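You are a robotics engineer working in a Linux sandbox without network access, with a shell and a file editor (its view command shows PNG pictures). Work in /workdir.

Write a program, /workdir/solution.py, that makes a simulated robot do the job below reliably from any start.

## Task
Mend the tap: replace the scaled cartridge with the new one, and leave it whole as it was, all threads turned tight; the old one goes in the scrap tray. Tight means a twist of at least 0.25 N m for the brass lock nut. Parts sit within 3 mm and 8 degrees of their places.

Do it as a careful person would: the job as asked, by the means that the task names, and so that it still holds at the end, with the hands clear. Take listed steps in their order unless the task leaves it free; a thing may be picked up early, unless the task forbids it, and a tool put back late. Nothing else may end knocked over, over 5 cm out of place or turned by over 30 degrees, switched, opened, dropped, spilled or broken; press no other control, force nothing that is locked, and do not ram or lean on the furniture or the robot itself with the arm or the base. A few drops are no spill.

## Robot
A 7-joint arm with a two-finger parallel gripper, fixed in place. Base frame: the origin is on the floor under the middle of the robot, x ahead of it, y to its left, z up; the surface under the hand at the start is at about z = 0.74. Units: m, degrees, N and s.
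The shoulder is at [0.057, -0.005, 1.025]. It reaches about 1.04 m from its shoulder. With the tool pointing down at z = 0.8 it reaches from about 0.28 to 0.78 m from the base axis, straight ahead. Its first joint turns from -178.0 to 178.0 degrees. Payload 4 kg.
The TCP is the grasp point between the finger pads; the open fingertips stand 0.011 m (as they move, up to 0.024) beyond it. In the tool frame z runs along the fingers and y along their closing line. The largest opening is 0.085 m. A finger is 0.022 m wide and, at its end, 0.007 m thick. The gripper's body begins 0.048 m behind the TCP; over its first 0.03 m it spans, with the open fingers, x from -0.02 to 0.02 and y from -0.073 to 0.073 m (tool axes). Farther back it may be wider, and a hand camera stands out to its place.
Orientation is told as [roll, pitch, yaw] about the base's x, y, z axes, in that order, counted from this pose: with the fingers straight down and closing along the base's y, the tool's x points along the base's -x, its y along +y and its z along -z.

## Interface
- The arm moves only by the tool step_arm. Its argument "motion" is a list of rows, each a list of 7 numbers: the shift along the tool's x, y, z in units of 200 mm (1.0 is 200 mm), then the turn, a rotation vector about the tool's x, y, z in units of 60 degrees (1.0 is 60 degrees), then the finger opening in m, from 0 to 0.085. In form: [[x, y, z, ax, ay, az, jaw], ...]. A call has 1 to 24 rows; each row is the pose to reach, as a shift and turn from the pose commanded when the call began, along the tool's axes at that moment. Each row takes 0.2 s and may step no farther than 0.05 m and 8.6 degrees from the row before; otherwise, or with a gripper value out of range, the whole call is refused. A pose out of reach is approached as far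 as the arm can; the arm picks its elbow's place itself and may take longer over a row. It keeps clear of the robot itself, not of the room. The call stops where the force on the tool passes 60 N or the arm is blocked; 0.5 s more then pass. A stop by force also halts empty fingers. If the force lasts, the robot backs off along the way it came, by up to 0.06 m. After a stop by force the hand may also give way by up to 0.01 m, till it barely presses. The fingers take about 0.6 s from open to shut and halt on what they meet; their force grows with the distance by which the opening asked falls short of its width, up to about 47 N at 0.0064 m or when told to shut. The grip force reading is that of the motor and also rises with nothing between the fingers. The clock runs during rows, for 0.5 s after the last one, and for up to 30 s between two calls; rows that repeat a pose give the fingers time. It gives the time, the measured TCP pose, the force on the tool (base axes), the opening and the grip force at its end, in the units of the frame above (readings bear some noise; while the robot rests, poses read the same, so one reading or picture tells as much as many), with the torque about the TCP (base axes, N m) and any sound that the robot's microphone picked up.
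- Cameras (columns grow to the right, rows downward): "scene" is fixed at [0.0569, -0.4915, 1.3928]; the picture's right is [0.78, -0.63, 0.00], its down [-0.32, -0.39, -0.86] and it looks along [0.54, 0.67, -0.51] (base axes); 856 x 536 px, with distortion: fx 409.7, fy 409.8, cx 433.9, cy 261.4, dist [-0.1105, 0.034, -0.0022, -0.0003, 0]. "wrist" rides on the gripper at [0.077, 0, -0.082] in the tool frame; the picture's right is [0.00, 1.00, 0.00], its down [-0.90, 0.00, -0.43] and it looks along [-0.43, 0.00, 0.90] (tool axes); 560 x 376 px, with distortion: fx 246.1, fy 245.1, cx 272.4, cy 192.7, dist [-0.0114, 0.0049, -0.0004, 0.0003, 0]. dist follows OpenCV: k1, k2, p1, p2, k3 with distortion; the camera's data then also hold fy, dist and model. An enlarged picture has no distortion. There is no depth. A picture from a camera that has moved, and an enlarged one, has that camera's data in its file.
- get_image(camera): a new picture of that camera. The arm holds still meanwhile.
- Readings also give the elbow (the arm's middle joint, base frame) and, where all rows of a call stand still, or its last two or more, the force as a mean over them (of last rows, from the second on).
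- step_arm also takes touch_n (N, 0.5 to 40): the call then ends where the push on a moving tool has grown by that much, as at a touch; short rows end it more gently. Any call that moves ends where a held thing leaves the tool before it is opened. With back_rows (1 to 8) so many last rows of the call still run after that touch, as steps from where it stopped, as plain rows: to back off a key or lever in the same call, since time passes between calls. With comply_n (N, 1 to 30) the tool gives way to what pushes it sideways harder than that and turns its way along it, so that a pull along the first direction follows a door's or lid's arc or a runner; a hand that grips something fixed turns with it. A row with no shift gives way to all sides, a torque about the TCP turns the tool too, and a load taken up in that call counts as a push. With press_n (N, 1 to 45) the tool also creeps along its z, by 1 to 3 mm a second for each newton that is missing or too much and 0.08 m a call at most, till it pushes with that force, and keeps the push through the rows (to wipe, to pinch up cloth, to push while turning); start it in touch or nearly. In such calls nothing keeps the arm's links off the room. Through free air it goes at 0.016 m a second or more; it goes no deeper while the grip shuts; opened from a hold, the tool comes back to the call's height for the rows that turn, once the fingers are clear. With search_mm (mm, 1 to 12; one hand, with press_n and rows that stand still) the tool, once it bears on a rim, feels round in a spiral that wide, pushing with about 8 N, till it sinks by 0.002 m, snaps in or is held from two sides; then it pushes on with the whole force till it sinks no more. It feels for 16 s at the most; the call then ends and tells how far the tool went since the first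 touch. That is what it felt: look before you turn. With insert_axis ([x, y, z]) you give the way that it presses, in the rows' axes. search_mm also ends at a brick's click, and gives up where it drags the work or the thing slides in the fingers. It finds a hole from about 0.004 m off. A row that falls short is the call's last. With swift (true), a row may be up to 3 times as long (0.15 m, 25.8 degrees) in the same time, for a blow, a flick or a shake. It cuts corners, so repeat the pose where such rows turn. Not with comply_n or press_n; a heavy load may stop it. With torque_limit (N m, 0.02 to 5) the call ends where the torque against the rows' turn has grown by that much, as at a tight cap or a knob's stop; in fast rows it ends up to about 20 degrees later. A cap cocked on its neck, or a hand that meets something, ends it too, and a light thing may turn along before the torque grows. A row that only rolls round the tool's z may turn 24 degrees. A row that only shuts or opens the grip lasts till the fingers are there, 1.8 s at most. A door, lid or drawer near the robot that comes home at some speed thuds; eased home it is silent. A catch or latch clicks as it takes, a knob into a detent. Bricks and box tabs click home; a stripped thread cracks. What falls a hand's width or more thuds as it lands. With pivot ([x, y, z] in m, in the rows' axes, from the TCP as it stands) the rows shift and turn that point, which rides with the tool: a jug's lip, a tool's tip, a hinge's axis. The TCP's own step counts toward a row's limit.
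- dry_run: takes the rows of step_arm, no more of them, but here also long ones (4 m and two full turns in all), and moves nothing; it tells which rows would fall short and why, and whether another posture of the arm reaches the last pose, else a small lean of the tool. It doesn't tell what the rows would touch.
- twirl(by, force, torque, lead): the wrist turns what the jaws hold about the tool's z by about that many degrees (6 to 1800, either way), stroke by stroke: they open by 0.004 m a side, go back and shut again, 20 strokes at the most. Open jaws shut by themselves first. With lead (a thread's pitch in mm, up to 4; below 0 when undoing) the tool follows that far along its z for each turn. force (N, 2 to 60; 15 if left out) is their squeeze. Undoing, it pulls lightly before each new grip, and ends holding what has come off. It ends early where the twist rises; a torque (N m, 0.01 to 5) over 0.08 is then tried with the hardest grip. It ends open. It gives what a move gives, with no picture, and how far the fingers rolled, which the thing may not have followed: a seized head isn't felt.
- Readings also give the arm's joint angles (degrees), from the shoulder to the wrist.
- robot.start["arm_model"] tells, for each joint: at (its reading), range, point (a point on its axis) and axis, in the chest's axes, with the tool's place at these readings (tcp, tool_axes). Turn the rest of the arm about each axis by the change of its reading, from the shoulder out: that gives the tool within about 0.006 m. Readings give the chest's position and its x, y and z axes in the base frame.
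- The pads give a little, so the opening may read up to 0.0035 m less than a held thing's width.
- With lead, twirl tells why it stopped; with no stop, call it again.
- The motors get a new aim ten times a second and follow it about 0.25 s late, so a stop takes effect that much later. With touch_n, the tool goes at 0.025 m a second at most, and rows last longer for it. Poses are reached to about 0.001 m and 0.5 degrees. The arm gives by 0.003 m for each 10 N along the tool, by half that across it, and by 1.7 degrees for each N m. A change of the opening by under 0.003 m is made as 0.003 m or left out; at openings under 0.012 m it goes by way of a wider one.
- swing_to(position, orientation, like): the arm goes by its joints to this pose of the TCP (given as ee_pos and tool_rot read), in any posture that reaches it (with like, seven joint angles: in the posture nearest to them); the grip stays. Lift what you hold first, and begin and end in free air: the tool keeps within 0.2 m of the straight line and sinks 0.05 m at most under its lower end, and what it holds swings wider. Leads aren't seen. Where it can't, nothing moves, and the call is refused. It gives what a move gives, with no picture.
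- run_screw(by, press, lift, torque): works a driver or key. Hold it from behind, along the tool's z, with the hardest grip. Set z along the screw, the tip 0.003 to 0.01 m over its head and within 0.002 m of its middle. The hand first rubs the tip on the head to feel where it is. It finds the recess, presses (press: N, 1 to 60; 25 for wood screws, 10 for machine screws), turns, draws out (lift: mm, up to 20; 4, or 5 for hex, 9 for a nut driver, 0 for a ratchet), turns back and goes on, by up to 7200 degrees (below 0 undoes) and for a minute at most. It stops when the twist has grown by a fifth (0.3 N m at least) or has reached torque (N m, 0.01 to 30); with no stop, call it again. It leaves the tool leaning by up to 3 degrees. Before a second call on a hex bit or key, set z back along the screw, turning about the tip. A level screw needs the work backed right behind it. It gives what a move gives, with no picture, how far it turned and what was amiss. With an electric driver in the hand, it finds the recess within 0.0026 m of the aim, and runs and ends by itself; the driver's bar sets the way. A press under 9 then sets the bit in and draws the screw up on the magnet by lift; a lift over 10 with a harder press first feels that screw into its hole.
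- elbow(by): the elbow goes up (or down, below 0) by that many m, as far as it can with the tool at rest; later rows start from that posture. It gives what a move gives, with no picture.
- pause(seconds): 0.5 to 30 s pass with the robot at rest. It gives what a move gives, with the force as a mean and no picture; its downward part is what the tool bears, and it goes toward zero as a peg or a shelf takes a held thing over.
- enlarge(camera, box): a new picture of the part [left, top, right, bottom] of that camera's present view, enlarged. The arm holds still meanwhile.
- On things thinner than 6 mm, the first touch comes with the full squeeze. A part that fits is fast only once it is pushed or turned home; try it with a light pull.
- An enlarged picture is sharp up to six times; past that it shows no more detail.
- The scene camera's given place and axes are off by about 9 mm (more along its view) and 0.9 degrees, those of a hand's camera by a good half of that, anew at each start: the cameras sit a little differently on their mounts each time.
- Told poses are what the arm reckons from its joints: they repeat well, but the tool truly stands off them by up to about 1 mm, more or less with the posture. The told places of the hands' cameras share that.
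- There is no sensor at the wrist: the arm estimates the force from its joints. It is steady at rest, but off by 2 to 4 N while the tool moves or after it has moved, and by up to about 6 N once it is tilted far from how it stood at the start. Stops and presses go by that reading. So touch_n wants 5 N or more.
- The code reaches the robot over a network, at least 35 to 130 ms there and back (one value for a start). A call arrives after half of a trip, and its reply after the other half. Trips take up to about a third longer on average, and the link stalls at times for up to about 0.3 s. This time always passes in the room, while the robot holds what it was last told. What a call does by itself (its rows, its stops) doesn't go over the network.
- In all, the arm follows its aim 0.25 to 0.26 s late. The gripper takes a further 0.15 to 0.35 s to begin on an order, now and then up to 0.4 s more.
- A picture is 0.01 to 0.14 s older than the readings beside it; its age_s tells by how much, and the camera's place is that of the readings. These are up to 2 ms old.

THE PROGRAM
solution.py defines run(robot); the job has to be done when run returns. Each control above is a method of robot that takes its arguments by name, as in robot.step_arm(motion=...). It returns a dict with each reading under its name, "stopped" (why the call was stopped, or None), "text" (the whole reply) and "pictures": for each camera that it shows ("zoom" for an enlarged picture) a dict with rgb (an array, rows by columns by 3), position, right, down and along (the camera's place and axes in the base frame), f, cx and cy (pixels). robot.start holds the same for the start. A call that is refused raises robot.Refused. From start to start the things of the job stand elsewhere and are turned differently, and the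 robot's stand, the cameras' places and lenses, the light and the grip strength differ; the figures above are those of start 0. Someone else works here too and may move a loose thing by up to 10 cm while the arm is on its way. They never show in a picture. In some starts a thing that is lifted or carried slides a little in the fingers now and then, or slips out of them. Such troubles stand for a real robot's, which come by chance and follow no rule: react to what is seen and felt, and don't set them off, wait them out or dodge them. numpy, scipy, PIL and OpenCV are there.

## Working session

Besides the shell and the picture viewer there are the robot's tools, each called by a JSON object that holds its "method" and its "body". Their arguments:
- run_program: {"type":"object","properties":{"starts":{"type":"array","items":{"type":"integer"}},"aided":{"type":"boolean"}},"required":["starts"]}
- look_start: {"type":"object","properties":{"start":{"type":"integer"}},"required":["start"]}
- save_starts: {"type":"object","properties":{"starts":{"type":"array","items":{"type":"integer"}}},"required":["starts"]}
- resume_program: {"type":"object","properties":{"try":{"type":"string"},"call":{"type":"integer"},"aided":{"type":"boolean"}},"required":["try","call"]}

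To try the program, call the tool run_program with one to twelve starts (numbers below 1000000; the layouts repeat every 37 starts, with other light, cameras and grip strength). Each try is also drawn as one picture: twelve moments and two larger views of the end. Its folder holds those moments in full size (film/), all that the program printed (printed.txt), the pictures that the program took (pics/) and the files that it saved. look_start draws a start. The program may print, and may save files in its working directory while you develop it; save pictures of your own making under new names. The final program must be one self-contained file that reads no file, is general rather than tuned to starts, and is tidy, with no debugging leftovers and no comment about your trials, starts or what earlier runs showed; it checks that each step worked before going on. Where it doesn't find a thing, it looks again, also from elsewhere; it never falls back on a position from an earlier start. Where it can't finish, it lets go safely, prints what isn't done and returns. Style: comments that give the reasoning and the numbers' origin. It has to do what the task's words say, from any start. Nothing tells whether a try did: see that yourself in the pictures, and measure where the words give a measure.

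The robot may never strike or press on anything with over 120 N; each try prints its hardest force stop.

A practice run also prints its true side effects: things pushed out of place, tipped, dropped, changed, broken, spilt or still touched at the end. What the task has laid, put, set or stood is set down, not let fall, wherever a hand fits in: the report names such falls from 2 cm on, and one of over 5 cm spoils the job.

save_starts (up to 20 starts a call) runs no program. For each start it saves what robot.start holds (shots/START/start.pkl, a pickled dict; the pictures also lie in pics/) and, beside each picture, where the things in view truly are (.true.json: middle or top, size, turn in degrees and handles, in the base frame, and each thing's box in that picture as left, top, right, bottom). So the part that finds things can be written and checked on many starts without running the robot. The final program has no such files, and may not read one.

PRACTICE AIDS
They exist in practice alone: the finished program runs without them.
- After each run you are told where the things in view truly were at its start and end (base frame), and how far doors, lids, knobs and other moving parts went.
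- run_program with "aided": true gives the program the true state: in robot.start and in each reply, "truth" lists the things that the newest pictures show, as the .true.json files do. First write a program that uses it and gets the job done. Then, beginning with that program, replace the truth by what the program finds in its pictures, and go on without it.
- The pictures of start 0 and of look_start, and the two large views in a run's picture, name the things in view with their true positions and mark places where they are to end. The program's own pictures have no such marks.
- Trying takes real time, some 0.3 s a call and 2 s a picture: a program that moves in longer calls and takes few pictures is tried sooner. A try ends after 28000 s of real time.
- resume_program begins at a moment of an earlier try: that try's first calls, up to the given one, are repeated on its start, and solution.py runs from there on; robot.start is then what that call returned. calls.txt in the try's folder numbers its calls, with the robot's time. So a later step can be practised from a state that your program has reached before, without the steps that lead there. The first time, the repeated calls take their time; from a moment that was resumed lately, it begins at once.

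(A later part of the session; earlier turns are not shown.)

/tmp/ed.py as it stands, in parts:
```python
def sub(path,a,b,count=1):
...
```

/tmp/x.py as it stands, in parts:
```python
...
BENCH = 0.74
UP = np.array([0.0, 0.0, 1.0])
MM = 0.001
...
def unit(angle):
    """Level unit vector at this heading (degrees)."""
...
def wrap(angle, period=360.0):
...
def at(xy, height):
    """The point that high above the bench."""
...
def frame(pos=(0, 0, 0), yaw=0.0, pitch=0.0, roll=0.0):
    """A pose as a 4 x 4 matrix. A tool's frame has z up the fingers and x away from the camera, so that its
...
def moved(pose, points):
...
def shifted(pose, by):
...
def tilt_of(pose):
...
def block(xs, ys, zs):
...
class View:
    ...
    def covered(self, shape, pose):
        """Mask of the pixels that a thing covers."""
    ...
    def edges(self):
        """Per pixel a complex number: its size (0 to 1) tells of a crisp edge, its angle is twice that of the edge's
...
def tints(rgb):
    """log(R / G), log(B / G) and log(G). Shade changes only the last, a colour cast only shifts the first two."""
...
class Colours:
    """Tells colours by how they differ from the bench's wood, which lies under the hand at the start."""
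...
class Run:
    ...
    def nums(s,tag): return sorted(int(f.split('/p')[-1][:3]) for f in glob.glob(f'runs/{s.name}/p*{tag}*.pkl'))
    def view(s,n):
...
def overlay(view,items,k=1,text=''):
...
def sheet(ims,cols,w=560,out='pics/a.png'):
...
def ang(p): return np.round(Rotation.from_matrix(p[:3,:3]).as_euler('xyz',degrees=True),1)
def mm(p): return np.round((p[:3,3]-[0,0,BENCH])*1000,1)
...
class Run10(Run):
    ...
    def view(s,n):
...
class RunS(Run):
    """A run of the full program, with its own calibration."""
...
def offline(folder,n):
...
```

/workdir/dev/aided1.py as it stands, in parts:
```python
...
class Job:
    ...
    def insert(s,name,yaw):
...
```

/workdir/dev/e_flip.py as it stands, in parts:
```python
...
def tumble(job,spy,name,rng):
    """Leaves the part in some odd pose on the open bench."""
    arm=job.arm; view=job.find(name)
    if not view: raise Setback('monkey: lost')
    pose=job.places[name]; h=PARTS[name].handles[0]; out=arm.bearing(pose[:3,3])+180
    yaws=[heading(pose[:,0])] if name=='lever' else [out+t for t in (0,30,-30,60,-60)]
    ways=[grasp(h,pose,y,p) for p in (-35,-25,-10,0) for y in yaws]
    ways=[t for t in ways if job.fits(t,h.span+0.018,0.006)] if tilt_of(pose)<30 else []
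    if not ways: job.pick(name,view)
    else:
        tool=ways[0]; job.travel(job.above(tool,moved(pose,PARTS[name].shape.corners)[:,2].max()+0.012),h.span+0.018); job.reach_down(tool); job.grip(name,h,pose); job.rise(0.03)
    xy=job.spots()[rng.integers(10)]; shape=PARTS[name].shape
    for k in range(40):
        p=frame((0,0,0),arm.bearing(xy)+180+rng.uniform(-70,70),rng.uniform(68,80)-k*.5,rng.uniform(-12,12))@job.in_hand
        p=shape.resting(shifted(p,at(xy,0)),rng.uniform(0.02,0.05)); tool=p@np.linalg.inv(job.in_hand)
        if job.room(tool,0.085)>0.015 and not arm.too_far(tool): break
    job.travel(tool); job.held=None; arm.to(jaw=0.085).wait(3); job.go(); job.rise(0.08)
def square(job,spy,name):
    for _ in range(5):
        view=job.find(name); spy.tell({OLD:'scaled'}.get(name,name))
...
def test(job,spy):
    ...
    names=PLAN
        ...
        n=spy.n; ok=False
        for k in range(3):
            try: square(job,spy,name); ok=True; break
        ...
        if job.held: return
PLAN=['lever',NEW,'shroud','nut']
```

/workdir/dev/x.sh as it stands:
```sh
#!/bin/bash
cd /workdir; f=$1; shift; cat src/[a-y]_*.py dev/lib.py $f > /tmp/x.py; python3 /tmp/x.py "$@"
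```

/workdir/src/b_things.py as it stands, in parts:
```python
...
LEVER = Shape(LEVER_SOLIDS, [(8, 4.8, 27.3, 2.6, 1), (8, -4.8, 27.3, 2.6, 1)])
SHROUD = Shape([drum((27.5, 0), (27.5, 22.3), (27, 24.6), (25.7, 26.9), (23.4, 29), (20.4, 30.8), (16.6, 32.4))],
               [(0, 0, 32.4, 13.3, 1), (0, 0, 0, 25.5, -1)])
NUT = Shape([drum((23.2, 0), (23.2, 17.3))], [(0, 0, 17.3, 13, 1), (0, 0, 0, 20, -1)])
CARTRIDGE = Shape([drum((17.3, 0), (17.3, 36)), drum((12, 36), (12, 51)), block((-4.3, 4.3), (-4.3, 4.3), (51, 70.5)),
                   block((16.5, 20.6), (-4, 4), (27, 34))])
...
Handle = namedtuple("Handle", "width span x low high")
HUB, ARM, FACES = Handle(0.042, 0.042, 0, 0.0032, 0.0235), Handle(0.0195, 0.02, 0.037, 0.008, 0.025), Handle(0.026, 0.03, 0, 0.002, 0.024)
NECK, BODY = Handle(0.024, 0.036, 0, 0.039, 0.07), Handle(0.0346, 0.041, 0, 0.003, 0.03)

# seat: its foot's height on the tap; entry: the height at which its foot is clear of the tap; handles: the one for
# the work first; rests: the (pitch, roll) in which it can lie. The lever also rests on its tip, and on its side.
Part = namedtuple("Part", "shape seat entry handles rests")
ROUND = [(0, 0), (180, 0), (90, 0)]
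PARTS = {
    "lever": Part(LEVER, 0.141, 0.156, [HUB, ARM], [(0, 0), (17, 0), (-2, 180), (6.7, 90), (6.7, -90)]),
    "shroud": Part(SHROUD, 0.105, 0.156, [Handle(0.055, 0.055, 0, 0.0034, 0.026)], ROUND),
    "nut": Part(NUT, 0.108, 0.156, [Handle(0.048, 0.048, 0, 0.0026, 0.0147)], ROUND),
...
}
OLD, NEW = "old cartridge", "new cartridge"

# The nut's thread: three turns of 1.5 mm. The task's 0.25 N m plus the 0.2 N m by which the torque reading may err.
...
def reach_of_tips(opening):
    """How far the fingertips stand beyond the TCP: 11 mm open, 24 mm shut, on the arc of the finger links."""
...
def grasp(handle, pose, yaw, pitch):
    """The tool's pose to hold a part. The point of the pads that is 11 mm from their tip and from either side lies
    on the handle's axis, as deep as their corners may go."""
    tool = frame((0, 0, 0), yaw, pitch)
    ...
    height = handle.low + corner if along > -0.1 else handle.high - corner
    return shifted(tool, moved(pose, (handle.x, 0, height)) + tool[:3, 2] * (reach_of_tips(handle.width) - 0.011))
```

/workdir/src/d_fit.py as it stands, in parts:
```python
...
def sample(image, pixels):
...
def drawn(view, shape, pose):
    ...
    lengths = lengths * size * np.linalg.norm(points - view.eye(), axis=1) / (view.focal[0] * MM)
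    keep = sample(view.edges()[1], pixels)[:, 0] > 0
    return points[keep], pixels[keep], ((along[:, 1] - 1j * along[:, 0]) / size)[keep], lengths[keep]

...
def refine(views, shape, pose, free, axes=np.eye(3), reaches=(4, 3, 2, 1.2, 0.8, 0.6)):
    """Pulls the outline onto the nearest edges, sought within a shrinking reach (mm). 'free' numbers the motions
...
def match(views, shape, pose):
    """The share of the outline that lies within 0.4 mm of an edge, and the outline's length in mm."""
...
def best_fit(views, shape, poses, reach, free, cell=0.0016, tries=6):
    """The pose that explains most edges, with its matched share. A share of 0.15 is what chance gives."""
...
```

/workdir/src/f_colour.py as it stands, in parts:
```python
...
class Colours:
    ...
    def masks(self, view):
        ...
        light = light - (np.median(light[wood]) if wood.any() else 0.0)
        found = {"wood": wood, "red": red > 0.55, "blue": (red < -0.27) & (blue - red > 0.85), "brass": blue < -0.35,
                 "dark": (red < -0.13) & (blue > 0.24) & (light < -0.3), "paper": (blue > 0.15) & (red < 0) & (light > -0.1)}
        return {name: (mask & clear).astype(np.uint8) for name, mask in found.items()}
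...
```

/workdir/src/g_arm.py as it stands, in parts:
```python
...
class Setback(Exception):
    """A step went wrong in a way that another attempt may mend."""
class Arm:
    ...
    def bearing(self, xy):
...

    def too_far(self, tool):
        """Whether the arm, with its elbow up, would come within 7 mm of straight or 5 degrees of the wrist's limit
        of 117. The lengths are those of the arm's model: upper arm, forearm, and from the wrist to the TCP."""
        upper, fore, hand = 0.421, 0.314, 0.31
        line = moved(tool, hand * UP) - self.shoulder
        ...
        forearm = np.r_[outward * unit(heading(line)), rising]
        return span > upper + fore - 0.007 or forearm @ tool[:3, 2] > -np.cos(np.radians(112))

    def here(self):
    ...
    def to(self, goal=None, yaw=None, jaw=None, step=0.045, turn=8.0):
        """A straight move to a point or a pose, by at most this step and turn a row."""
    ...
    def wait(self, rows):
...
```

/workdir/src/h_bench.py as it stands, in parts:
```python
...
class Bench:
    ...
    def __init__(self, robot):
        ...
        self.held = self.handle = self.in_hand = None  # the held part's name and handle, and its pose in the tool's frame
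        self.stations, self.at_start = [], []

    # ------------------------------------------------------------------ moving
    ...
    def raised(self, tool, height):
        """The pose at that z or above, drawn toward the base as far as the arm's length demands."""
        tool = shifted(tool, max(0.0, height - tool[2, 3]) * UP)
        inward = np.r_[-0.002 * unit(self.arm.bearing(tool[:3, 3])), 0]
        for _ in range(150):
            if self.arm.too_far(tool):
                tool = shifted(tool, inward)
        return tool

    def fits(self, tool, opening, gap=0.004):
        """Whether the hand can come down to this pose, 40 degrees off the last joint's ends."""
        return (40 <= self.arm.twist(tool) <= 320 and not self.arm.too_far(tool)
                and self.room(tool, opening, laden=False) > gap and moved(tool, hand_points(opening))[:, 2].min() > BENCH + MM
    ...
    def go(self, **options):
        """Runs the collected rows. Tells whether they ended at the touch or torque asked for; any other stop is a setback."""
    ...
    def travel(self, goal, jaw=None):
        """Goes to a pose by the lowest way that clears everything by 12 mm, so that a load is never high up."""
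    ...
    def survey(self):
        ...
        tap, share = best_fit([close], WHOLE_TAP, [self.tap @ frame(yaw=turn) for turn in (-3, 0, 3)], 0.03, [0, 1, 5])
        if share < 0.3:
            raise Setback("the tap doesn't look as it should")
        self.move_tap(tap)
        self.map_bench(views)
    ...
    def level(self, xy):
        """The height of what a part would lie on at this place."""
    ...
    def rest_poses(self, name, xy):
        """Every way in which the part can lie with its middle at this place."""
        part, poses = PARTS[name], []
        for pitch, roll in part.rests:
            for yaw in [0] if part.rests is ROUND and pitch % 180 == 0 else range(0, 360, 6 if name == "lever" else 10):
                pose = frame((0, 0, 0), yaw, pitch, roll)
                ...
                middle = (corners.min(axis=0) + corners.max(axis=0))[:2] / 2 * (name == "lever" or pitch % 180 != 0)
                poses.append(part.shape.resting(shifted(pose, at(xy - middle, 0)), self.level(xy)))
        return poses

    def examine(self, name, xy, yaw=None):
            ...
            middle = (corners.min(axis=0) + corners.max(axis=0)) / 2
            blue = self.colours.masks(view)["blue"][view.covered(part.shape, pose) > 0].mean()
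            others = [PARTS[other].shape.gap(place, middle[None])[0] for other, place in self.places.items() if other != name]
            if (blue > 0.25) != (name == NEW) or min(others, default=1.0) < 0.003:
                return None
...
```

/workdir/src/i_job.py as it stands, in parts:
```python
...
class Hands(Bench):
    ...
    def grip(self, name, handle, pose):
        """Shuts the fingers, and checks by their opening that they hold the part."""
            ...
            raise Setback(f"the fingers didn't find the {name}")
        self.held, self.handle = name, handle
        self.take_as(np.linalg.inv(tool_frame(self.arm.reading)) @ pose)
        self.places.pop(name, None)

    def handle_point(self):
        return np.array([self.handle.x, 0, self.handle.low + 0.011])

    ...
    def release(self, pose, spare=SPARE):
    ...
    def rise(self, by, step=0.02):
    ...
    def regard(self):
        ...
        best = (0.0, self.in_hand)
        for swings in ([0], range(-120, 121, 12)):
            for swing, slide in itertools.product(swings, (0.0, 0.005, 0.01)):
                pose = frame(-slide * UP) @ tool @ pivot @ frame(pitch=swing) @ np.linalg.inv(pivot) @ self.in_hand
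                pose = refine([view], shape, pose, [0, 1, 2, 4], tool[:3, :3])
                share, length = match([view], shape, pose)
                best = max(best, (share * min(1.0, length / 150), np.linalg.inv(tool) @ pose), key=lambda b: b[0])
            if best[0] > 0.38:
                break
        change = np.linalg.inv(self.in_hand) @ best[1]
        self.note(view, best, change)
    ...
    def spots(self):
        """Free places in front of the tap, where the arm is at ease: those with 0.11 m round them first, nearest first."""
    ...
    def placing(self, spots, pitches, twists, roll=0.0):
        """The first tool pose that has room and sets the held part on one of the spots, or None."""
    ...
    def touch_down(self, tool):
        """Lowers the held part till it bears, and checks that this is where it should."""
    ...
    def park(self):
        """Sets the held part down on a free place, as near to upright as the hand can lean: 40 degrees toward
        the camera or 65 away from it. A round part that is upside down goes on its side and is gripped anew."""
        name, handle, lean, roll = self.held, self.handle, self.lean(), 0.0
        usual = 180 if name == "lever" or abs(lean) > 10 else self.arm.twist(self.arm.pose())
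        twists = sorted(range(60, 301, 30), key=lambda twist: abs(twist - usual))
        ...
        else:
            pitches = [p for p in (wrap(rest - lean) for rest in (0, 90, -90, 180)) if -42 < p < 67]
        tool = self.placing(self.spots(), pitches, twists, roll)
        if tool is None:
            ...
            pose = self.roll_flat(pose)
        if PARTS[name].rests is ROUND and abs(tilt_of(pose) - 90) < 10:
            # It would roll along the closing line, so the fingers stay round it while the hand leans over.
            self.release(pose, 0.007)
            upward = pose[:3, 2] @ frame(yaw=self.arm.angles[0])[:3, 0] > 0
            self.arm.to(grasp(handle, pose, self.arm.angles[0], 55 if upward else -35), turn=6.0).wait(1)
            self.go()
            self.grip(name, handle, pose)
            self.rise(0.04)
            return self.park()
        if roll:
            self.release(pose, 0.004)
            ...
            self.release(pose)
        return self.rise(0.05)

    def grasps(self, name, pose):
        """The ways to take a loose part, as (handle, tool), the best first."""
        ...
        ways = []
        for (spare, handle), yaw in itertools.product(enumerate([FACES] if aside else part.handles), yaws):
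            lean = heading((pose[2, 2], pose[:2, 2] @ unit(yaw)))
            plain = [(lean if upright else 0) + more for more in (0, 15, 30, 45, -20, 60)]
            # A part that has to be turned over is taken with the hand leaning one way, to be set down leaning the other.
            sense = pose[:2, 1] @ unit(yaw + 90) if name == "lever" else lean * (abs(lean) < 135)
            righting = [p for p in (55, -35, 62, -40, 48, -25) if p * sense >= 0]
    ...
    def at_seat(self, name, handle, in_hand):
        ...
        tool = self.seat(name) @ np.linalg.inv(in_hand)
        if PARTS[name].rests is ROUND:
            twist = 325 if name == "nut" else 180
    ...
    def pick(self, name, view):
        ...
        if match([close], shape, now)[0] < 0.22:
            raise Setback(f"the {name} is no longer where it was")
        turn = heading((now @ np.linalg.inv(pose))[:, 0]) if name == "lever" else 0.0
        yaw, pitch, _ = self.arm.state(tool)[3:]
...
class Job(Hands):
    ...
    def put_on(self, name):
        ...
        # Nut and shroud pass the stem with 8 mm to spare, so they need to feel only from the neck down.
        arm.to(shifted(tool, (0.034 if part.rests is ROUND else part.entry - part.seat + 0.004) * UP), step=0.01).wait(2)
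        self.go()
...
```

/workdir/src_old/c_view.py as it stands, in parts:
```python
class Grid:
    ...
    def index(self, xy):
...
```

View /workdir/pics/a.png

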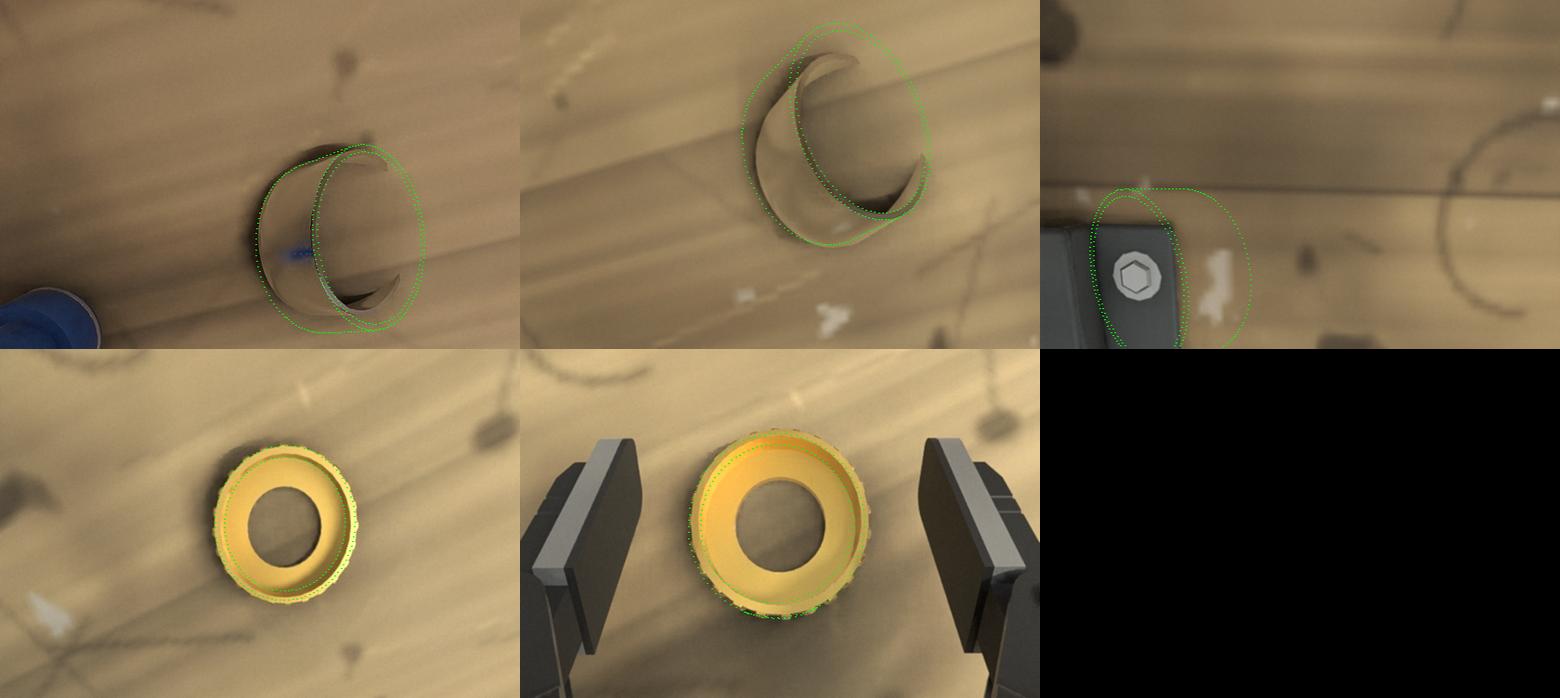

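```bash
cd /workdir && cat > /tmp/e.py <<'EOF'
import sys; sys.path.insert(0,'/workdir/dev')
from ed import sub
b='b_things.py'
sub(b,'''# seat: its foot's height on the tap; entry: the height at which its foot is clear of the tap; handles: the one for
# the work first; rests: the (pitch, roll) in which it can lie. The lever also rests on its tip, and on its side.
Part = namedtuple("Part", "shape seat entry handles rests")
ROUND = [(0, 0), (180, 0), (90, 0)]
PARTS = {
    "lever": Part(LEVER, 0.141, 0.156, [HUB, ARM], [(0, 0), (17, 0), (-2, 180), (6.7, 90), (6.7, -90)]),
    "shroud": Part(SHROUD, 0.105, 0.156, [Handle(0.055, 0.055, 0, 0.0034, 0.026)], ROUND),
    "nut": Part(NUT, 0.108, 0.156, [Handle(0.048, 0.048, 0, 0.0026, 0.0147)], ROUND),
    "old cartridge": Part(CARTRIDGE, 0.085, 0.122, [NECK, BODY], [(0, 0), (-90, 0)]),
    "new cartridge": Part(CARTRIDGE, 0.085, 0.122, [NECK, BODY], [(0, 0), (-90, 0)]),
}
OLD, NEW = "old cartridge", "new cartridge"
''','''SKIRT, RIM, KNURL = Handle(0.055, 0.055, 0, 0.0034, 0.026), Handle(0.055, 0.055, 0, -0.004, 0.02), Handle(0.048, 0.048, 0, 0.0026, 0.0147)

# A way to lie. The lever also rests on its tip and on its side. A shroud that has tumbled shows only its upper half.
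Rest = namedtuple("Rest", "pitch roll sunk", defaults=(0, 0, 0.0))

# seat: its foot's height on the tap; entry: the height at which its foot is clear of the tap; handles: the one for
# the work first; tipping: from this tilt it safely falls back onto its foot (some 15 degrees short of the balance).
Part = namedtuple("Part", "shape seat entry handles rests tipping")
OLD, NEW, ROUND = "old cartridge", "new cartridge", ("shroud", "nut")
PARTS = {
    "lever": Part(LEVER, 0.141, 0.156, [HUB, ARM], [Rest(), Rest(17), Rest(-2, 180), Rest(6.7, 90), Rest(6.7, -90)], 0),
    "shroud": Part(SHROUD, 0.105, 0.156, [SKIRT], [Rest(), Rest(137, sunk=0.0244)], 43),
    "nut": Part(NUT, 0.108, 0.156, [KNURL], [Rest(), Rest(90), Rest(180)], 45),
    OLD: Part(CARTRIDGE, 0.085, 0.122, [NECK, BODY], [Rest(), Rest(-90)], 15),
    NEW: Part(CARTRIDGE, 0.085, 0.122, [NECK, BODY], [Rest(), Rest(-90)], 15),
}
''')
sub(b,'''0.003, 0.03)

SKIRT''','''0.003, 0.03)
SKIRT''')
sub(b,'''    on the handle's axis, as deep as their corners may go."""''','''    on the handle's axis, as deep as their corners may go, and they stay 2 mm above the bench."""''')
sub(b,'''    return shifted(tool, moved(pose, (handle.x, 0, height)) + tool[:3, 2] * (reach_of_tips(handle.width) - 0.011))
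''','''    tool = shifted(tool, moved(pose, (handle.x, 0, height)) + tool[:3, 2] * (reach_of_tips(handle.width) - 0.011))
    tips = moved(tool, block((-0.011, 0.011), [0], [-reach_of_tips(handle.width)]))
    return shifted(tool, max(0.0, BENCH + 0.002 - tips[:, 2].min()) * UP)
''')
sub(b,'(0, 0, 0, 20, -1)','(0, 0, 0, 20.7, -1)')
sub('d_fit.py','''    keep = sample(view.edges()[1], pixels)[:, 0] > 0
''','''    keep = (sample(view.edges()[1], pixels)[:, 0] > 0) & (points[:, 2] > BENCH - MM)
''')
h='h_bench.py'
sub(h,'''        for pitch, roll in part.rests:
            for yaw in [0] if part.rests is ROUND and pitch % 180 == 0''','''        for pitch, roll, sunk in part.rests:
            for yaw in [0] if name in ROUND and pitch % 180 == 0''')
sub(h,'self.level(xy)))\n        return poses','self.level(xy) - sunk))\n        return poses')
sub(h,'''        """The pose at that z or above, drawn toward the base as far as the arm's length demands."""
        tool = shifted(tool, max(0.0, height - tool[2, 3]) * UP)
        inward = np.r_[-0.002 * unit(self.arm.bearing(tool[:3, 3])), 0]
        for _ in range(150):
            if self.arm.too_far(tool):
                tool = shifted(tool, inward)
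        return tool
''','''        """The pose at that z or above, drawn in or out as far as the arm's joints demand."""
        tool = shifted(tool, max(0.0, height - tool[2, 3]) * UP)
        inward = np.r_[-0.002 * unit(self.arm.bearing(tool[:3, 3])), 0]
        for _ in range(150):
            overreach = self.arm.overreach(tool)
            if not overreach:
                break
            tool = shifted(tool, overreach * inward)
        return tool
''')
sub(h,'not self.arm.too_far(tool)','not self.arm.overreach(tool)')
g='g_arm.py'
sub(g,'''    def too_far(self, tool):
        """Whether the arm, with its elbow up, would come within 7 mm of straight or 5 degrees of the wrist's limit
        of 117. The lengths are those of the arm's model: upper arm, forearm, and from the wrist to the TCP."""
''','''    def overreach(self, tool):
        """1 if the arm, with its elbow up, would come within 7 mm of straight or 5 degrees of the wrist's limit of 117;
        -1 if it would fold to near the elbow's limit, which leaves 0.27 m from shoulder to wrist; else 0.
        The lengths are those of the arm's model: upper arm, forearm, and from the wrist to the TCP."""
''')
sub(g,'''        return span > upper + fore - 0.007 or forearm @ tool[:3, 2] > -np.cos(np.radians(112))
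''','''        return -1 if span < 0.29 else int(span > upper + fore - 0.007 or forearm @ tool[:3, 2] > -np.cos(np.radians(112)))
''')
f='i_job.py'
sub(f,'''        for swings in ([0], range(-120, 121, 12)):
            for swing, slide in itertools.product(swings, (0.0, 0.005, 0.01)):
                pose = frame(-slide * UP) @ tool @ pivot @ frame(pitch=swing) @ np.linalg.inv(pivot) @ self.in_hand
                pose = refine([view], shape, pose, [0, 1, 2, 4], tool[:3, :3])
                share, length = match([view], shape, pose)
                best = max(best, (share * min(1.0, length / 150), np.linalg.inv(tool) @ pose), key=lambda b: b[0])
            if best[0] > 0.38:
                break
''','''        # Nut and shroud hang by their middles and hardly swing; seen from their open side, their tilt can't be told.
        free = [0, 1, 2] if self.held in ROUND and abs(self.lean()) > 60 else [0, 1, 2, 4]
        for swings in ([0], range(-120, 121, 12)):
            for swing, slide in itertools.product(swings, (0.0, 0.005, 0.01, -0.005)):
                pose = frame(-slide * UP) @ tool @ pivot @ frame(pitch=swing) @ np.linalg.inv(pivot) @ self.in_hand
                pose = refine([view], shape, pose, free, tool[:3, :3])
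                share, length = match([view], shape, pose)
                best = max(best, (share * min(1.0, length / 150), np.linalg.inv(tool) @ pose), key=lambda b: b[0])
            if best[0] > 0.38 or self.held in ROUND:
                break
''')
sub(f,'''        the camera or 65 away from it. A round part that is upside down goes on its side and is gripped anew."""
        name, handle, lean, roll = self.held, self.handle, self.lean(), 0.0
''','''        the camera or 62 away from it. A nut that is upside down goes on its side first."""
        name, part, handle, lean, roll = self.held, PARTS[self.held], self.handle, self.lean(), 0.0
''')
sub(f,'''            pitches = [p for p in (wrap(rest - lean) for rest in (0, 90, -90, 180)) if -42 < p < 67]
''','''            wanted = [(wrap(side * rest.pitch - lean), 2 if rest.pitch else part.tipping) for rest in part.rests for side in (1, -1)]
            pitches = list(dict.fromkeys(np.clip(p, -40, 62) for p, slack in wanted if -40 - slack < p < 62 + slack))
''')
sub(f,'''        if PARTS[name].rests is ROUND and abs(tilt_of(pose) - 90) < 10:
            # It would roll along the closing line, so the fingers stay round it while the hand leans over.
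            self.release(pose, 0.007)
            upward = pose[:3, 2] @ frame(yaw=self.arm.angles[0])[:3, 0] > 0
            self.arm.to(grasp(handle, pose, self.arm.angles[0], 55 if upward else -35), turn=6.0).wait(1)
            self.go()
            self.grip(name, handle, pose)
            self.rise(0.04)
            return self.park()
''','')
sub(f,'        return self.rise(0.05)\n\n    def grasps','        self.rise(0.05)\n\n    def grasps')
sub(f,'''        for (spare, handle), yaw in itertools.product(enumerate([FACES] if aside else part.handles), yaws):
''','''        handles = [FACES] if aside else [RIM] if name == "shroud" and not upright else part.handles
        for (spare, handle), yaw in itertools.product(enumerate(handles), yaws):
''')
sub(f,'lean * (abs(lean) < 135)','lean * (abs(lean) < 150)')
sub(f,'if PARTS[name].rests is ROUND:','if name in ROUND:')
sub(f,'if part.rests is ROUND else','if name in ROUND else')
sub('f_colour.py',''' "brass": blue < -0.35,
                 "dark"''','''
                 "dark"''')
EOF
python3 /tmp/e.py; sed -i 's/arm.too_far/arm.overreach/' dev/e_flip.py; dev/mk.sh dev/main.py dev/e_flip.py
cat > /tmp/t.py <<'EOF'
import re
J=offline('019_start57',228)
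for pos,rpy in (((.5071,-.0333,.9022),(10.3,68.9,-145.3)),((.1584,-.3492,.8184),(6.2,28.6,96.1)),((.4782,-.0056,.8197),(3.1,35.9,-169.7)),((.450,.1447,.7947),(-5.4,39.8,173.6))):
    t=frame(pos,*rpy[::-1]); print(np.linalg.norm(moved(t,.31*UP)-J.arm.shoulder))
ims=[]
for run,n,xy,name in (('019_start57',139,(.501,-.129),'shroud'),('019_start48',125,(.516,-.135),'shroud'),('019_start48',121,(.7637,.0316),'shroud'),('019_start6',202,(.555,-.238),'nut'),('019_start0',244,(.574,-.026),'nut'),('019_start0',221,(.578,-.248),'nut')):
    R=RunS(run); v=R.view(n); sh=PARTS[name].shape
    J.tap=J.tray=None
    p,s=best_fit([v],sh,J.rest_poses(name,np.array(xy)),0.032,[0,1,5],tries=10); print(run,n,round(s,2),mm(p),ang(p),match([v],sh,p)[1],[(t['centre'],t['tilt']) for k,t in v.truth.items() if name in k])
    ims.append(overlay(v,[(sh,p)]))
sheet(ims,3,520)
EOF
dev/x.sh /tmp/t.py 2>&1 | grep -v -i gimbal; grep -h "out of reach" runs/019_*/log.txt | grep -o "short.*" | head -3
```

```text
1594 solution.py
0.2356958869592528
0.23911649122258552
0.2418542103654951
0.2349785373353094
019_start57 139 0.59 [ 499.7 -139.7   12.8] [180.   43.  -90.5] 333.20111538299466 [([0.501, -0.129, 0.741], 137)]
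019_start48 125 0.6 [ 520.9 -146.1   12.8] [-180.    43.   -63.4] 367.0262548687126 [([0.516, -0.135, 0.741], 137)]
019_start48 121 0.12 [732.4  66.2  12.8] [180.   43.  160.2] 327.3498011288045 [([0.514, -0.132, 0.741], 137)]
019_start6 202 0.57 [ 554.8 -237.4   17.3] [180.    0.  179.1] 321.4720538058003 [([0.555, -0.238, 0.748], 180)]
019_start0 244 0.38 [573.5 -26.3  17.3] [180.    0.  179.4] 330.63083448639446 []
019_start0 221 0.31 [ 553.4 -247.    23.2] [ 5.5 90.   0. ] 139.90537788540857 [([0.65, 0.05, 0.861], 0)]
short']
short']
short']
```

View /workdir/pics/a.png

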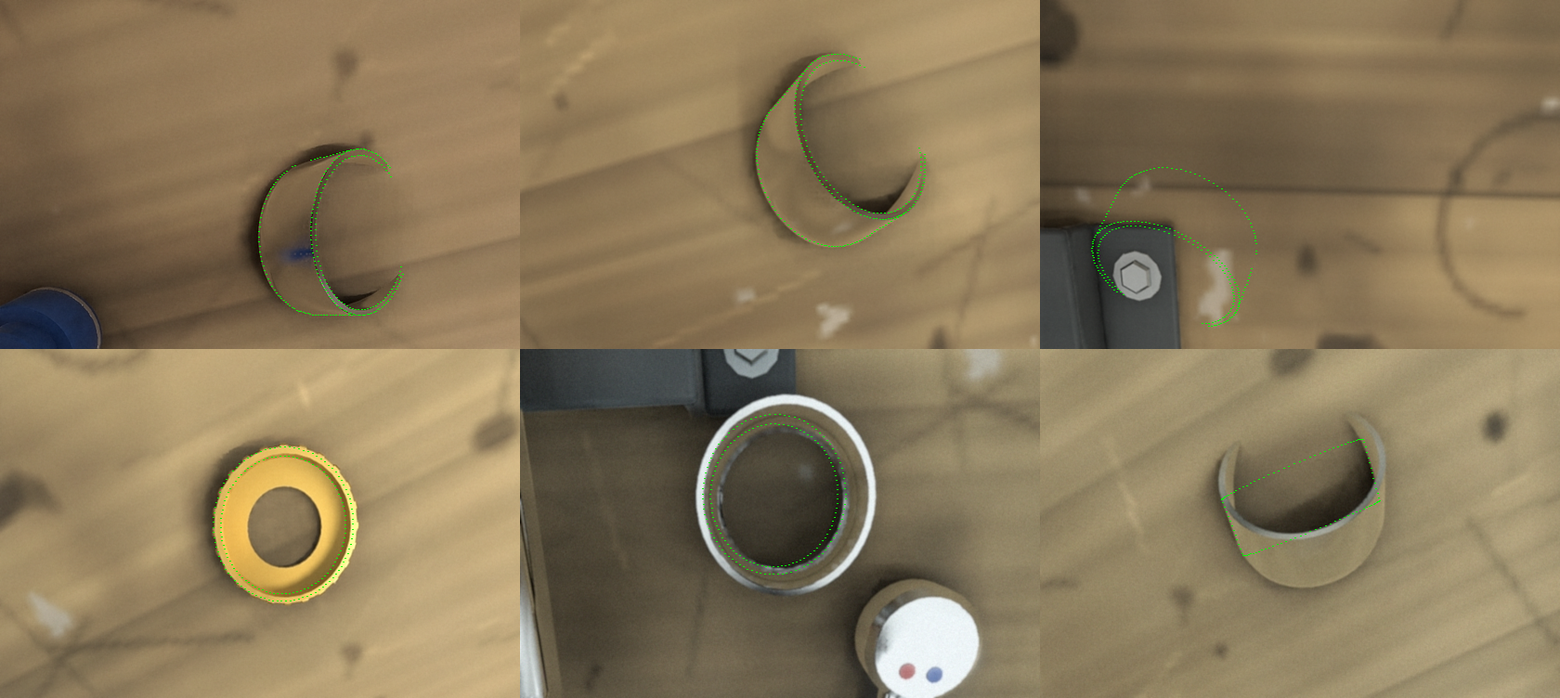

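```bash
cd /workdir && cat > /tmp/t.py <<'EOF'
R=RunS('019_start0'); v=R.view(244); print([(k,t['centre'],t['tilt'],t['foot_top_z']) for k,t in v.truth.items() if 'shroud' in k])
p=frame(at((.574,-.026),0.0324),0,180); p,s=best_fit([v],SHROUD,[shifted(p,-d*UP) for d in (0,.005,.01,.015)],0.02,[0,1,2]); print(mm(p),s)
import os
for d in sorted(glob.glob('runs/01[679]*')):
    name=d[5:]; R=RunS(name); C=Colours.__new__(Colours); C.wood=R.st['wood']; out={}
    for n in R.nums('examine'):
        v=R.view(n); red,blue,light=(tints(v.rgb)-C.wood).transpose(2,0,1)
        for k,t in v.truth.items():
            key='nut' if 'nut' in k else 'shroud' if 'shroud' in k else 'old' if 'scaled' in k else None
            if key and 'centre' in t and t['centre'][2]<0.79 and (t['tilt']<5 or t['tilt']>175):
                sh=PARTS[OLD if key=='old' else key].shape; m=v.covered(sh,frame(at(t['centre'][:2],0)))>0
                if m.sum()>8000: out.setdefault(key,[]).append(round(float((blue[m]<-0.3).mean()),2))
    print(name,{k:(min(x),max(x)) for k,x in out.items()})
EOF
dev/x.sh /tmp/t.py 2>&1 | grep -v -i gimbal
```

```text
[]
[572.2 -29.7  28.1] 0.7637798272727073
016_start0 {'old': (0.0, 0.0), 'nut': (0.16, 0.47), 'shroud': (0.0, 0.0)}
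016_start24 {}
016_start4 {'old': (0.0, 0.0), 'nut': (0.46, 0.46), 'shroud': (0.0, 0.0)}
017_start24 {'old': (0.0, 0.0)}
017_start48 {'old': (0.0, 0.0), 'nut': (0.51, 0.51), 'shroud': (0.0, 0.0)}
017_start55 {'old': (0.0, 0.0)}
017_start57 {'old': (0.0, 0.0), 'nut': (0.64, 0.64), 'shroud': (0.0, 0.0)}
017_start58 {'old': (0.0, 0.0), 'nut': (0.68, 0.68), 'shroud': (0.0, 0.0)}
017_start6 {'old': (0.0, 0.0), 'nut': (0.64, 0.64), 'shroud': (0.0, 0.0)}
017_start65 {'old': (0.0, 0.0), 'nut': (0.47, 0.47), 'shroud': (0.0, 0.0)}
017_start69 {'old': (0.0, 0.0), 'nut': (0.62, 0.62), 'shroud': (0.0, 0.0)}
019_start0 {'shroud': (0.0, 0.0), 'nut': (0.63, 0.65)}
019_start48 {'shroud': (0.0, 0.0), 'nut': (0.62, 0.63)}
019_start57 {'shroud': (0.0, 0.0), 'nut': (0.64, 0.65)}
019_start58 {'shroud': (0.0, 0.0), 'nut': (0.68, 0.68)}
019_start6 {'shroud': (0.0, 0.0), 'nut': (0.63, 0.67)}
019_start69 {'shroud': (0.0, 0.0), 'nut': (0.42, 0.44)}
```

```bash
cd /workdir && for k in LEVER SHROUD NUT CARTRIDGE; do echo $k $(grep -h "fit $k" runs/01[4-9]*/log.txt | awk '{print $3}' | sort -n | tr '\n' ' '); done; echo pick $(grep -h "note pick" runs/01[4-9]*/log.txt | sed 's/.*pick \[\([0-9.]*\).*/\1/' | awk '{printf "%.2f\n",$1}' | sort -n | head -30| tr '\n' ' ');  echo regard $(grep -h "note regard" runs/01[4-9]*/log.txt | sed 's/.*regard \[\([0-9.]*\).*/\1/' | awk '{printf "%.2f\n",$1}' | sort -n | head -40| tr '\n' ' ')
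```

```text
LEVER 0.5 0.56 0.57 0.57 0.58 0.58 0.58 0.59 0.59 0.61 0.62 0.62 0.62 0.62 0.64 0.64 0.64 0.64 0.64 0.64 0.64 0.64 0.64 0.65 0.65 0.66 0.66 0.67 0.67 0.68 0.71
SHROUD 0.13 0.14 0.14 0.15 0.16 0.2 0.22 0.22 0.22 0.23 0.23 0.24 0.24 0.25 0.25 0.27 0.27 0.27 0.28 0.28 0.29 0.33 0.34 0.35 0.36 0.37 0.56 0.57 0.57 0.58 0.58 0.58 0.58 0.58 0.58 0.58 0.58 0.58 0.59 0.59 0.59 0.59 0.6 0.61 0.61 0.61 0.62 0.63 0.65 0.66 0.67 0.68 0.69 0.69 0.71 0.71 0.71 0.73 0.77
NUT 0.18 0.2 0.21 0.26 0.29 0.37 0.4 0.48 0.48 0.49 0.49 0.5 0.5 0.5 0.5 0.5 0.5 0.51 0.51 0.51 0.51 0.52 0.52 0.52 0.53 0.53 0.53 0.53 0.53 0.53 0.54 0.54 0.55 0.55 0.55 0.68 0.76 0.79 0.81 0.81 0.82 0.82 0.83 0.84 0.84 0.85 0.85 0.86 0.87 0.87 0.88 0.88 0.88 0.88
CARTRIDGE 0.45 0.48 0.49 0.5 0.5 0.51 0.51 0.51 0.51 0.51 0.51 0.51 0.51 0.51 0.52 0.52 0.52 0.52 0.52 0.52 0.53 0.53 0.54 0.54 0.59 0.59 0.62 0.62 0.62 0.64 0.65 0.65 0.65 0.65 0.66 0.66 0.66 0.66 0.67 0.68 0.7 0.71 0.72 0.72 0.73 0.74 0.75
pick 0.04 0.04 0.06 0.07 0.07 0.23 0.25 0.27 0.27 0.28 0.29 0.30 0.31 0.31 0.31 0.32 0.32 0.33 0.33 0.33 0.33 0.33 0.34 0.34 0.34 0.34 0.34 0.34 0.34 0.34
regard 0.32 0.36 0.36 0.37 0.37 0.37 0.37 0.38 0.38 0.38 0.39 0.40 0.41 0.41 0.42 0.42 0.42 0.42 0.42 0.42 0.42 0.46 0.46 0.46 0.47 0.47 0.47 0.47 0.47 0.47 0.47 0.47 0.47 0.48 0.48 0.48 0.48 0.48 0.48 0.48
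```

```bash
cd /workdir && cat > /tmp/e.py <<'EOF'
import sys; sys.path.insert(0,'/workdir/dev')
from ed import sub
b='b_things.py'
sub(b,'[Rest(), Rest(137, sunk=0.0244)]','[Rest(), Rest(90), Rest(180, sunk=0.0043), Rest(137, sunk=0.0244)]')
sub(b,'A shroud that has tumbled shows only its upper half.','A shroud on its dome lies lower than its shape says.')
sub('g_arm.py','leaves 0.27 m','leaves 0.24 m'); sub('g_arm.py','span < 0.29','span < 0.26')
sub('f_colour.py','''0.85),
                 "dark"''','''0.85), "brass": blue < -0.3,
                 "dark"''')
h='h_bench.py'
sub(h,'''            if share < 0.3:
                return None
            corners''','''            # In plain view a part matches by 0.45 or more, other things by up to 0.4. One that isn't on the tap either
            # may be partly hidden, and then less will do.
            if share < (0.3 if name == self.missing else 0.42):
                return None
            corners''')
sub(h,'''            blue = self.colours.masks(view)["blue"][view.covered(part.shape, pose) > 0].mean()
''','''            masks, inside = self.colours.masks(view), view.covered(part.shape, pose) > 0
            colours = masks["blue"][inside].mean() > 0.25, masks["brass"][inside].mean() > 0.1
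''')
sub(h,'if (blue > 0.25) != (name == NEW) or min','if colours != (name == NEW, name == "nut") or min')
sub(h,'''        self.stations, self.at_start = [], []
''','''        self.missing = None  # the part that was found neither on the bench nor on the tap
        self.stations, self.at_start = [], []
''')
f='i_job.py'
sub(f,'''        self.held, self.handle = name, handle
''','''        self.held, self.handle, self.missing = name, handle, None
''')
sub(f,'''            self.places.pop(name, None)
            raise
''','''            self.places.pop(name, None)
            self.missing = name
            raise
''')
sub(f,'''            raise Setback(f"the {name} is no longer where it was")
''','''            self.missing = None
            raise Setback(f"the {name} is no longer where it was")
''')
sub(f,'''for rest in part.rests for side in (1, -1)]''','''for rest in part.rests[:3] for side in (1, -1)]''')
EOF
python3 /tmp/e.py
python3 - <<'EOF'
s=open('/workdir/dev/e_flip.py').read()
a=s.index("    xy=job.spots()[rng"); b=s.index("def square")
s=s[:a]+'''    shape=PARTS[name].shape; spots=[s for s in job.spots()[:25]]; spots.sort(key=lambda s:-np.linalg.norm(s-arm.shoulder[:2]))
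    tool=job.placing(spots,(72,65,58),(180,150,210,120,240,90,270))
    if tool is None: raise Setback('monkey: no room')
    if name=='lever':
        pose=job.touch_down(tool); tool=arm.pose(); corners=moved(pose,LEVER.corners)
        tip,pivot=corners[corners[:,2].argmin()],(0.011-reach_of_tips(job.handle.width))*UP
        angle,(yaw,pitch,_)=tilt_of(pose)-150,arm.angles
        for share in np.linspace(0,1,12):
            swing=frame(tip); swing[:3,:3]=Rotation.from_rotvec(-share*angle*pose[:3,1],degrees=True).as_matrix(); swing=swing@frame(-tip)
            up=frame((0,0,0),yaw,pitch-(pitch-50)*share); arm.to(shifted(up,moved(swing@tool,pivot)-moved(up,pivot)-0.002*UP))
        job.go()
    else: job.travel(job.raised(tool,tool[2,3]+rng.choice([0.003,0.012,0.04])))
    job.held=None; arm.to(jaw=0.085).wait(3); job.go(); job.rise(0.08)
'''+s[b:]
s=s.replace("PLAN=['lever',NEW,'shroud','nut']","PLAN=['lever','shroud','nut']").replace("for k in range(3):","for k in range(2):")
open('/workdir/dev/e_flip.py','w').write(s)
EOF
dev/mk.sh dev/main.py dev/e_flip.py
```

```text
1607 solution.py
```

{"method": "run_program", "body": {"starts": [4,6,57,13,48,69], "aided": true}}

```text
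start 4: the program ran to its end; ended at 569 s after 366 calls; force stops 0; side effects: none; picture: runs/020_start4/film.png
truly, at the start (base frame, m): new cartridge middle [0.045, -0.679, 0.775], turned -105.0 degrees; chrome dome shroud middle [0.15, -0.55, 0.861], turned 180.0 degrees; chrome mixer lever middle [0.15, -0.513, 0.897], turned 180.0 degrees; scrap tray top [0.36, -0.493, 0.744], turned 143.0 degrees
truly, at the end (base frame, m): new cartridge middle [0.045, -0.679, 0.775], turned -105.0 degrees; brass lock nut middle [0.233, -0.337, 0.748], turned -173.0 degrees; chrome dome shroud middle [0.032, -0.378, 0.768], turned 174.0 degrees; chrome mixer lever middle [-0.054, -0.577, 0.75], turned 116.0 degrees; scaled cartridge middle [0.15, -0.548, 0.86], turned 180.0 degrees; scrap tray top [0.36, -0.493, 0.744], turned 143.0 degrees; scrap tray middle [0.36, -0.493, 0.755], turned 143.0 degrees
[106] Setback never square
[112] Setback the lever is no longer where it was
[113] RESULT lever False 78 calls
[214] Setback never square
[275] Setback never square
[276] RESULT shroud False 135 calls
[359] Setback out of reach
[365] Setback out of reach
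[366] RESULT nut False 50 calls

start 6: the program ran to its end; ended at 538 s after 339 calls; force stops 0; side effects: none; picture: runs/020_start6/film.png
truly, at the start (base frame, m): new cartridge middle [0.7, -0.126, 0.775], turned 129.0 degrees; chrome dome shroud middle [0.6, 0.0, 0.861], turned -90.0 degrees; chrome mixer lever middle [0.563, 0.0, 0.897], turned -90.0 degrees; scrap tray top [0.609, 0.198, 0.744], turned -53.0 degrees; scrap tray middle [0.609, 0.198, 0.755], turned -53.0 degrees
truly, at the end (base frame, m): new cartridge middle [0.7, -0.126, 0.775], turned 129.0 degrees; brass lock nut middle [0.416, 0.094, 0.748], turned -90.0 degrees; chrome mixer lever middle [0.446, 0.048, 0.753], turned 100.0 degrees; scrap tray top [0.609, 0.198, 0.744], turned -53.0 degrees; scrap tray middle [0.609, 0.198, 0.755], turned -53.0 degrees
[71] Setback the lever slipped out of the fingers
[94] Setback the lever slipped out of the fingers
[95] RESULT lever False 57 calls
[138] Setback not found
[153] Setback not found
[154] RESULT shroud False 32 calls
[271] Setback never square
[338] Setback the nut slipped out of the fingers
[339] RESULT nut False 146 calls

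start 57: the program ran to its end; ended at 483 s after 304 calls; force stops 0; side effects: none; picture: runs/020_start57/film.png
truly, at the start (base frame, m): chrome dome shroud middle [0.65, 0.1, 0.861], turned -90.0 degrees; chrome mixer lever middle [0.613, 0.1, 0.897], turned -90.0 degrees; scrap tray top [0.752, 0.268, 0.744], turned -63.0 degrees; scrap tray middle [0.752, 0.268, 0.755], turned -63.0 degrees
truly, at the end (base frame, m): brass lock nut middle [0.605, -0.109, 0.748], turned -55.0 degrees; chrome dome shroud middle [0.489, -0.02, 0.768], turned -92.0 degrees; mixer tap leaflet middle [0.968, -0.011, 0.873], turned -97.0 degrees; scrap tray middle [0.752, 0.268, 0.755], turned -63.0 degrees
[84] RESULT lever True 48 calls
[181] Setback never square
[242] Setback never square
[243] RESULT shroud False 132 calls
[281] monkey the fingers didn't find the nut
[304] RESULT nut True 22 calls

start 13: the program ran to its end; ended at 575 s after 349 calls; force stops 0; side effects: none; picture: runs/020_start13/film.png
truly, at the start (base frame, m): new cartridge middle [0.486, -0.066, 0.775], turned 116.0 degrees; chrome dome shroud middle [0.6, 0.05, 0.861], turned -90.0 degrees; chrome mixer lever middle [0.563, 0.05, 0.897], turned -90.0 degrees; scrap tray top [0.623, 0.278, 0.744], turned -63.0 degrees
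truly, at the end (base frame, m): new cartridge middle [0.46, -0.053, 0.775], turned 166.0 degrees; brass lock nut middle [0.609, -0.186, 0.748], turned -59.0 degrees; chrome dome shroud middle [0.468, 0.197, 0.768], turned 116.0 degrees; chrome mixer lever middle [0.511, -0.044, 0.756], turned -149.0 degrees; scaled cartridge middle [0.599, 0.05, 0.86], turned -89.0 degrees; scrap tray top [0.623, 0.278, 0.744], turned -63.0 degrees; mixer tap leaflet middle [0.882, -0.094, 0.873], turned -96.0 degrees
[44] Setback the hand has no room to take the lever
[47] Setback the hand has no room to take the lever
[48] RESULT lever False 14 calls
[147] Setback never square
[208] Setback never square
[209] RESULT shroud False 133 calls
[277] Setback the nut is no longer where it was
[348] Setback never square
[349] RESULT nut False 100 calls

start 48: the program ran to its end; ended at 317 s after 182 calls; force stops 1, the hardest at 75 N; side effects: none; picture: runs/020_start48/film.png
truly, at the start (base frame, m): new cartridge middle [0.761, 0.027, 0.775], turned 131.0 degrees; chrome dome shroud middle [0.7, 0.15, 0.861], turned -90.0 degrees; chrome mixer lever middle [0.663, 0.15, 0.897], turned -90.0 degrees; scrap tray top [0.623, 0.39, 0.744], turned -121.0 degrees
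truly, at the end (base frame, m): brass lock nut middle [0.482, 0.227, 0.748], turned -17.0 degrees; chrome dome shroud middle [0.512, -0.055, 0.735], turned 88.0 degrees; chrome mixer lever middle [0.539, 0.035, 0.756], turned -85.0 degrees
[71] RESULT lever True 35 calls
[111] Setback not found
[122] Setback not found
[123] RESULT shroud False 23 calls
[162] monkey stopped in row 20: the force on the tool passed its limit at 75 N (the readings are from after the stop); the commanded pose is now the measured one
[182] RESULT nut True 12 calls

start 69: the program ran to its end; ended at 405 s after 242 calls; force stops 0; side effects: tap shroud does not stay where it was left; picture: runs/020_start69/film.png
truly, at the start (base frame, m): new cartridge middle [0.511, -0.127, 0.775], turned 180.0 degrees; chrome dome shroud middle [0.7, 0.0, 0.861], turned -90.0 degrees; chrome mixer lever middle [0.663, 0.0, 0.897], turned -90.0 degrees; scrap tray top [0.624, 0.177, 0.744], turned -78.0 degrees
truly, at the end (base frame, m): new cartridge middle [0.482, -0.058, 0.775], turned 142.0 degrees; brass lock nut middle [0.59, -0.236, 0.748], turned -159.0 degrees; chrome dome shroud middle [0.35, -0.46, 0.746], turned 73.0 degrees; chrome mixer lever middle [0.462, 0.0, 0.756], turned -90.0 degrees; scaled cartridge middle [0.698, 0.0, 0.86], turned -90.0 degrees; scrap tray top [0.624, 0.177, 0.744], turned -78.0 degrees; mixer tap leaflet middle [0.978, -0.314, 0.873], turned -98.0 degrees; scrap tray middle [0.624, 0.177, 0.755], turned -78.0 degrees
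[63] Setback the fingers met something on the way down
[69] Setback the fingers met something on the way down
[70] RESULT lever False 34 calls
[113] Setback not found
[128] Setback not found
[129] RESULT shroud False 30 calls
[191] Setback the nut slipped out of the fingers
[242] RESULT nut True 73 calls
```

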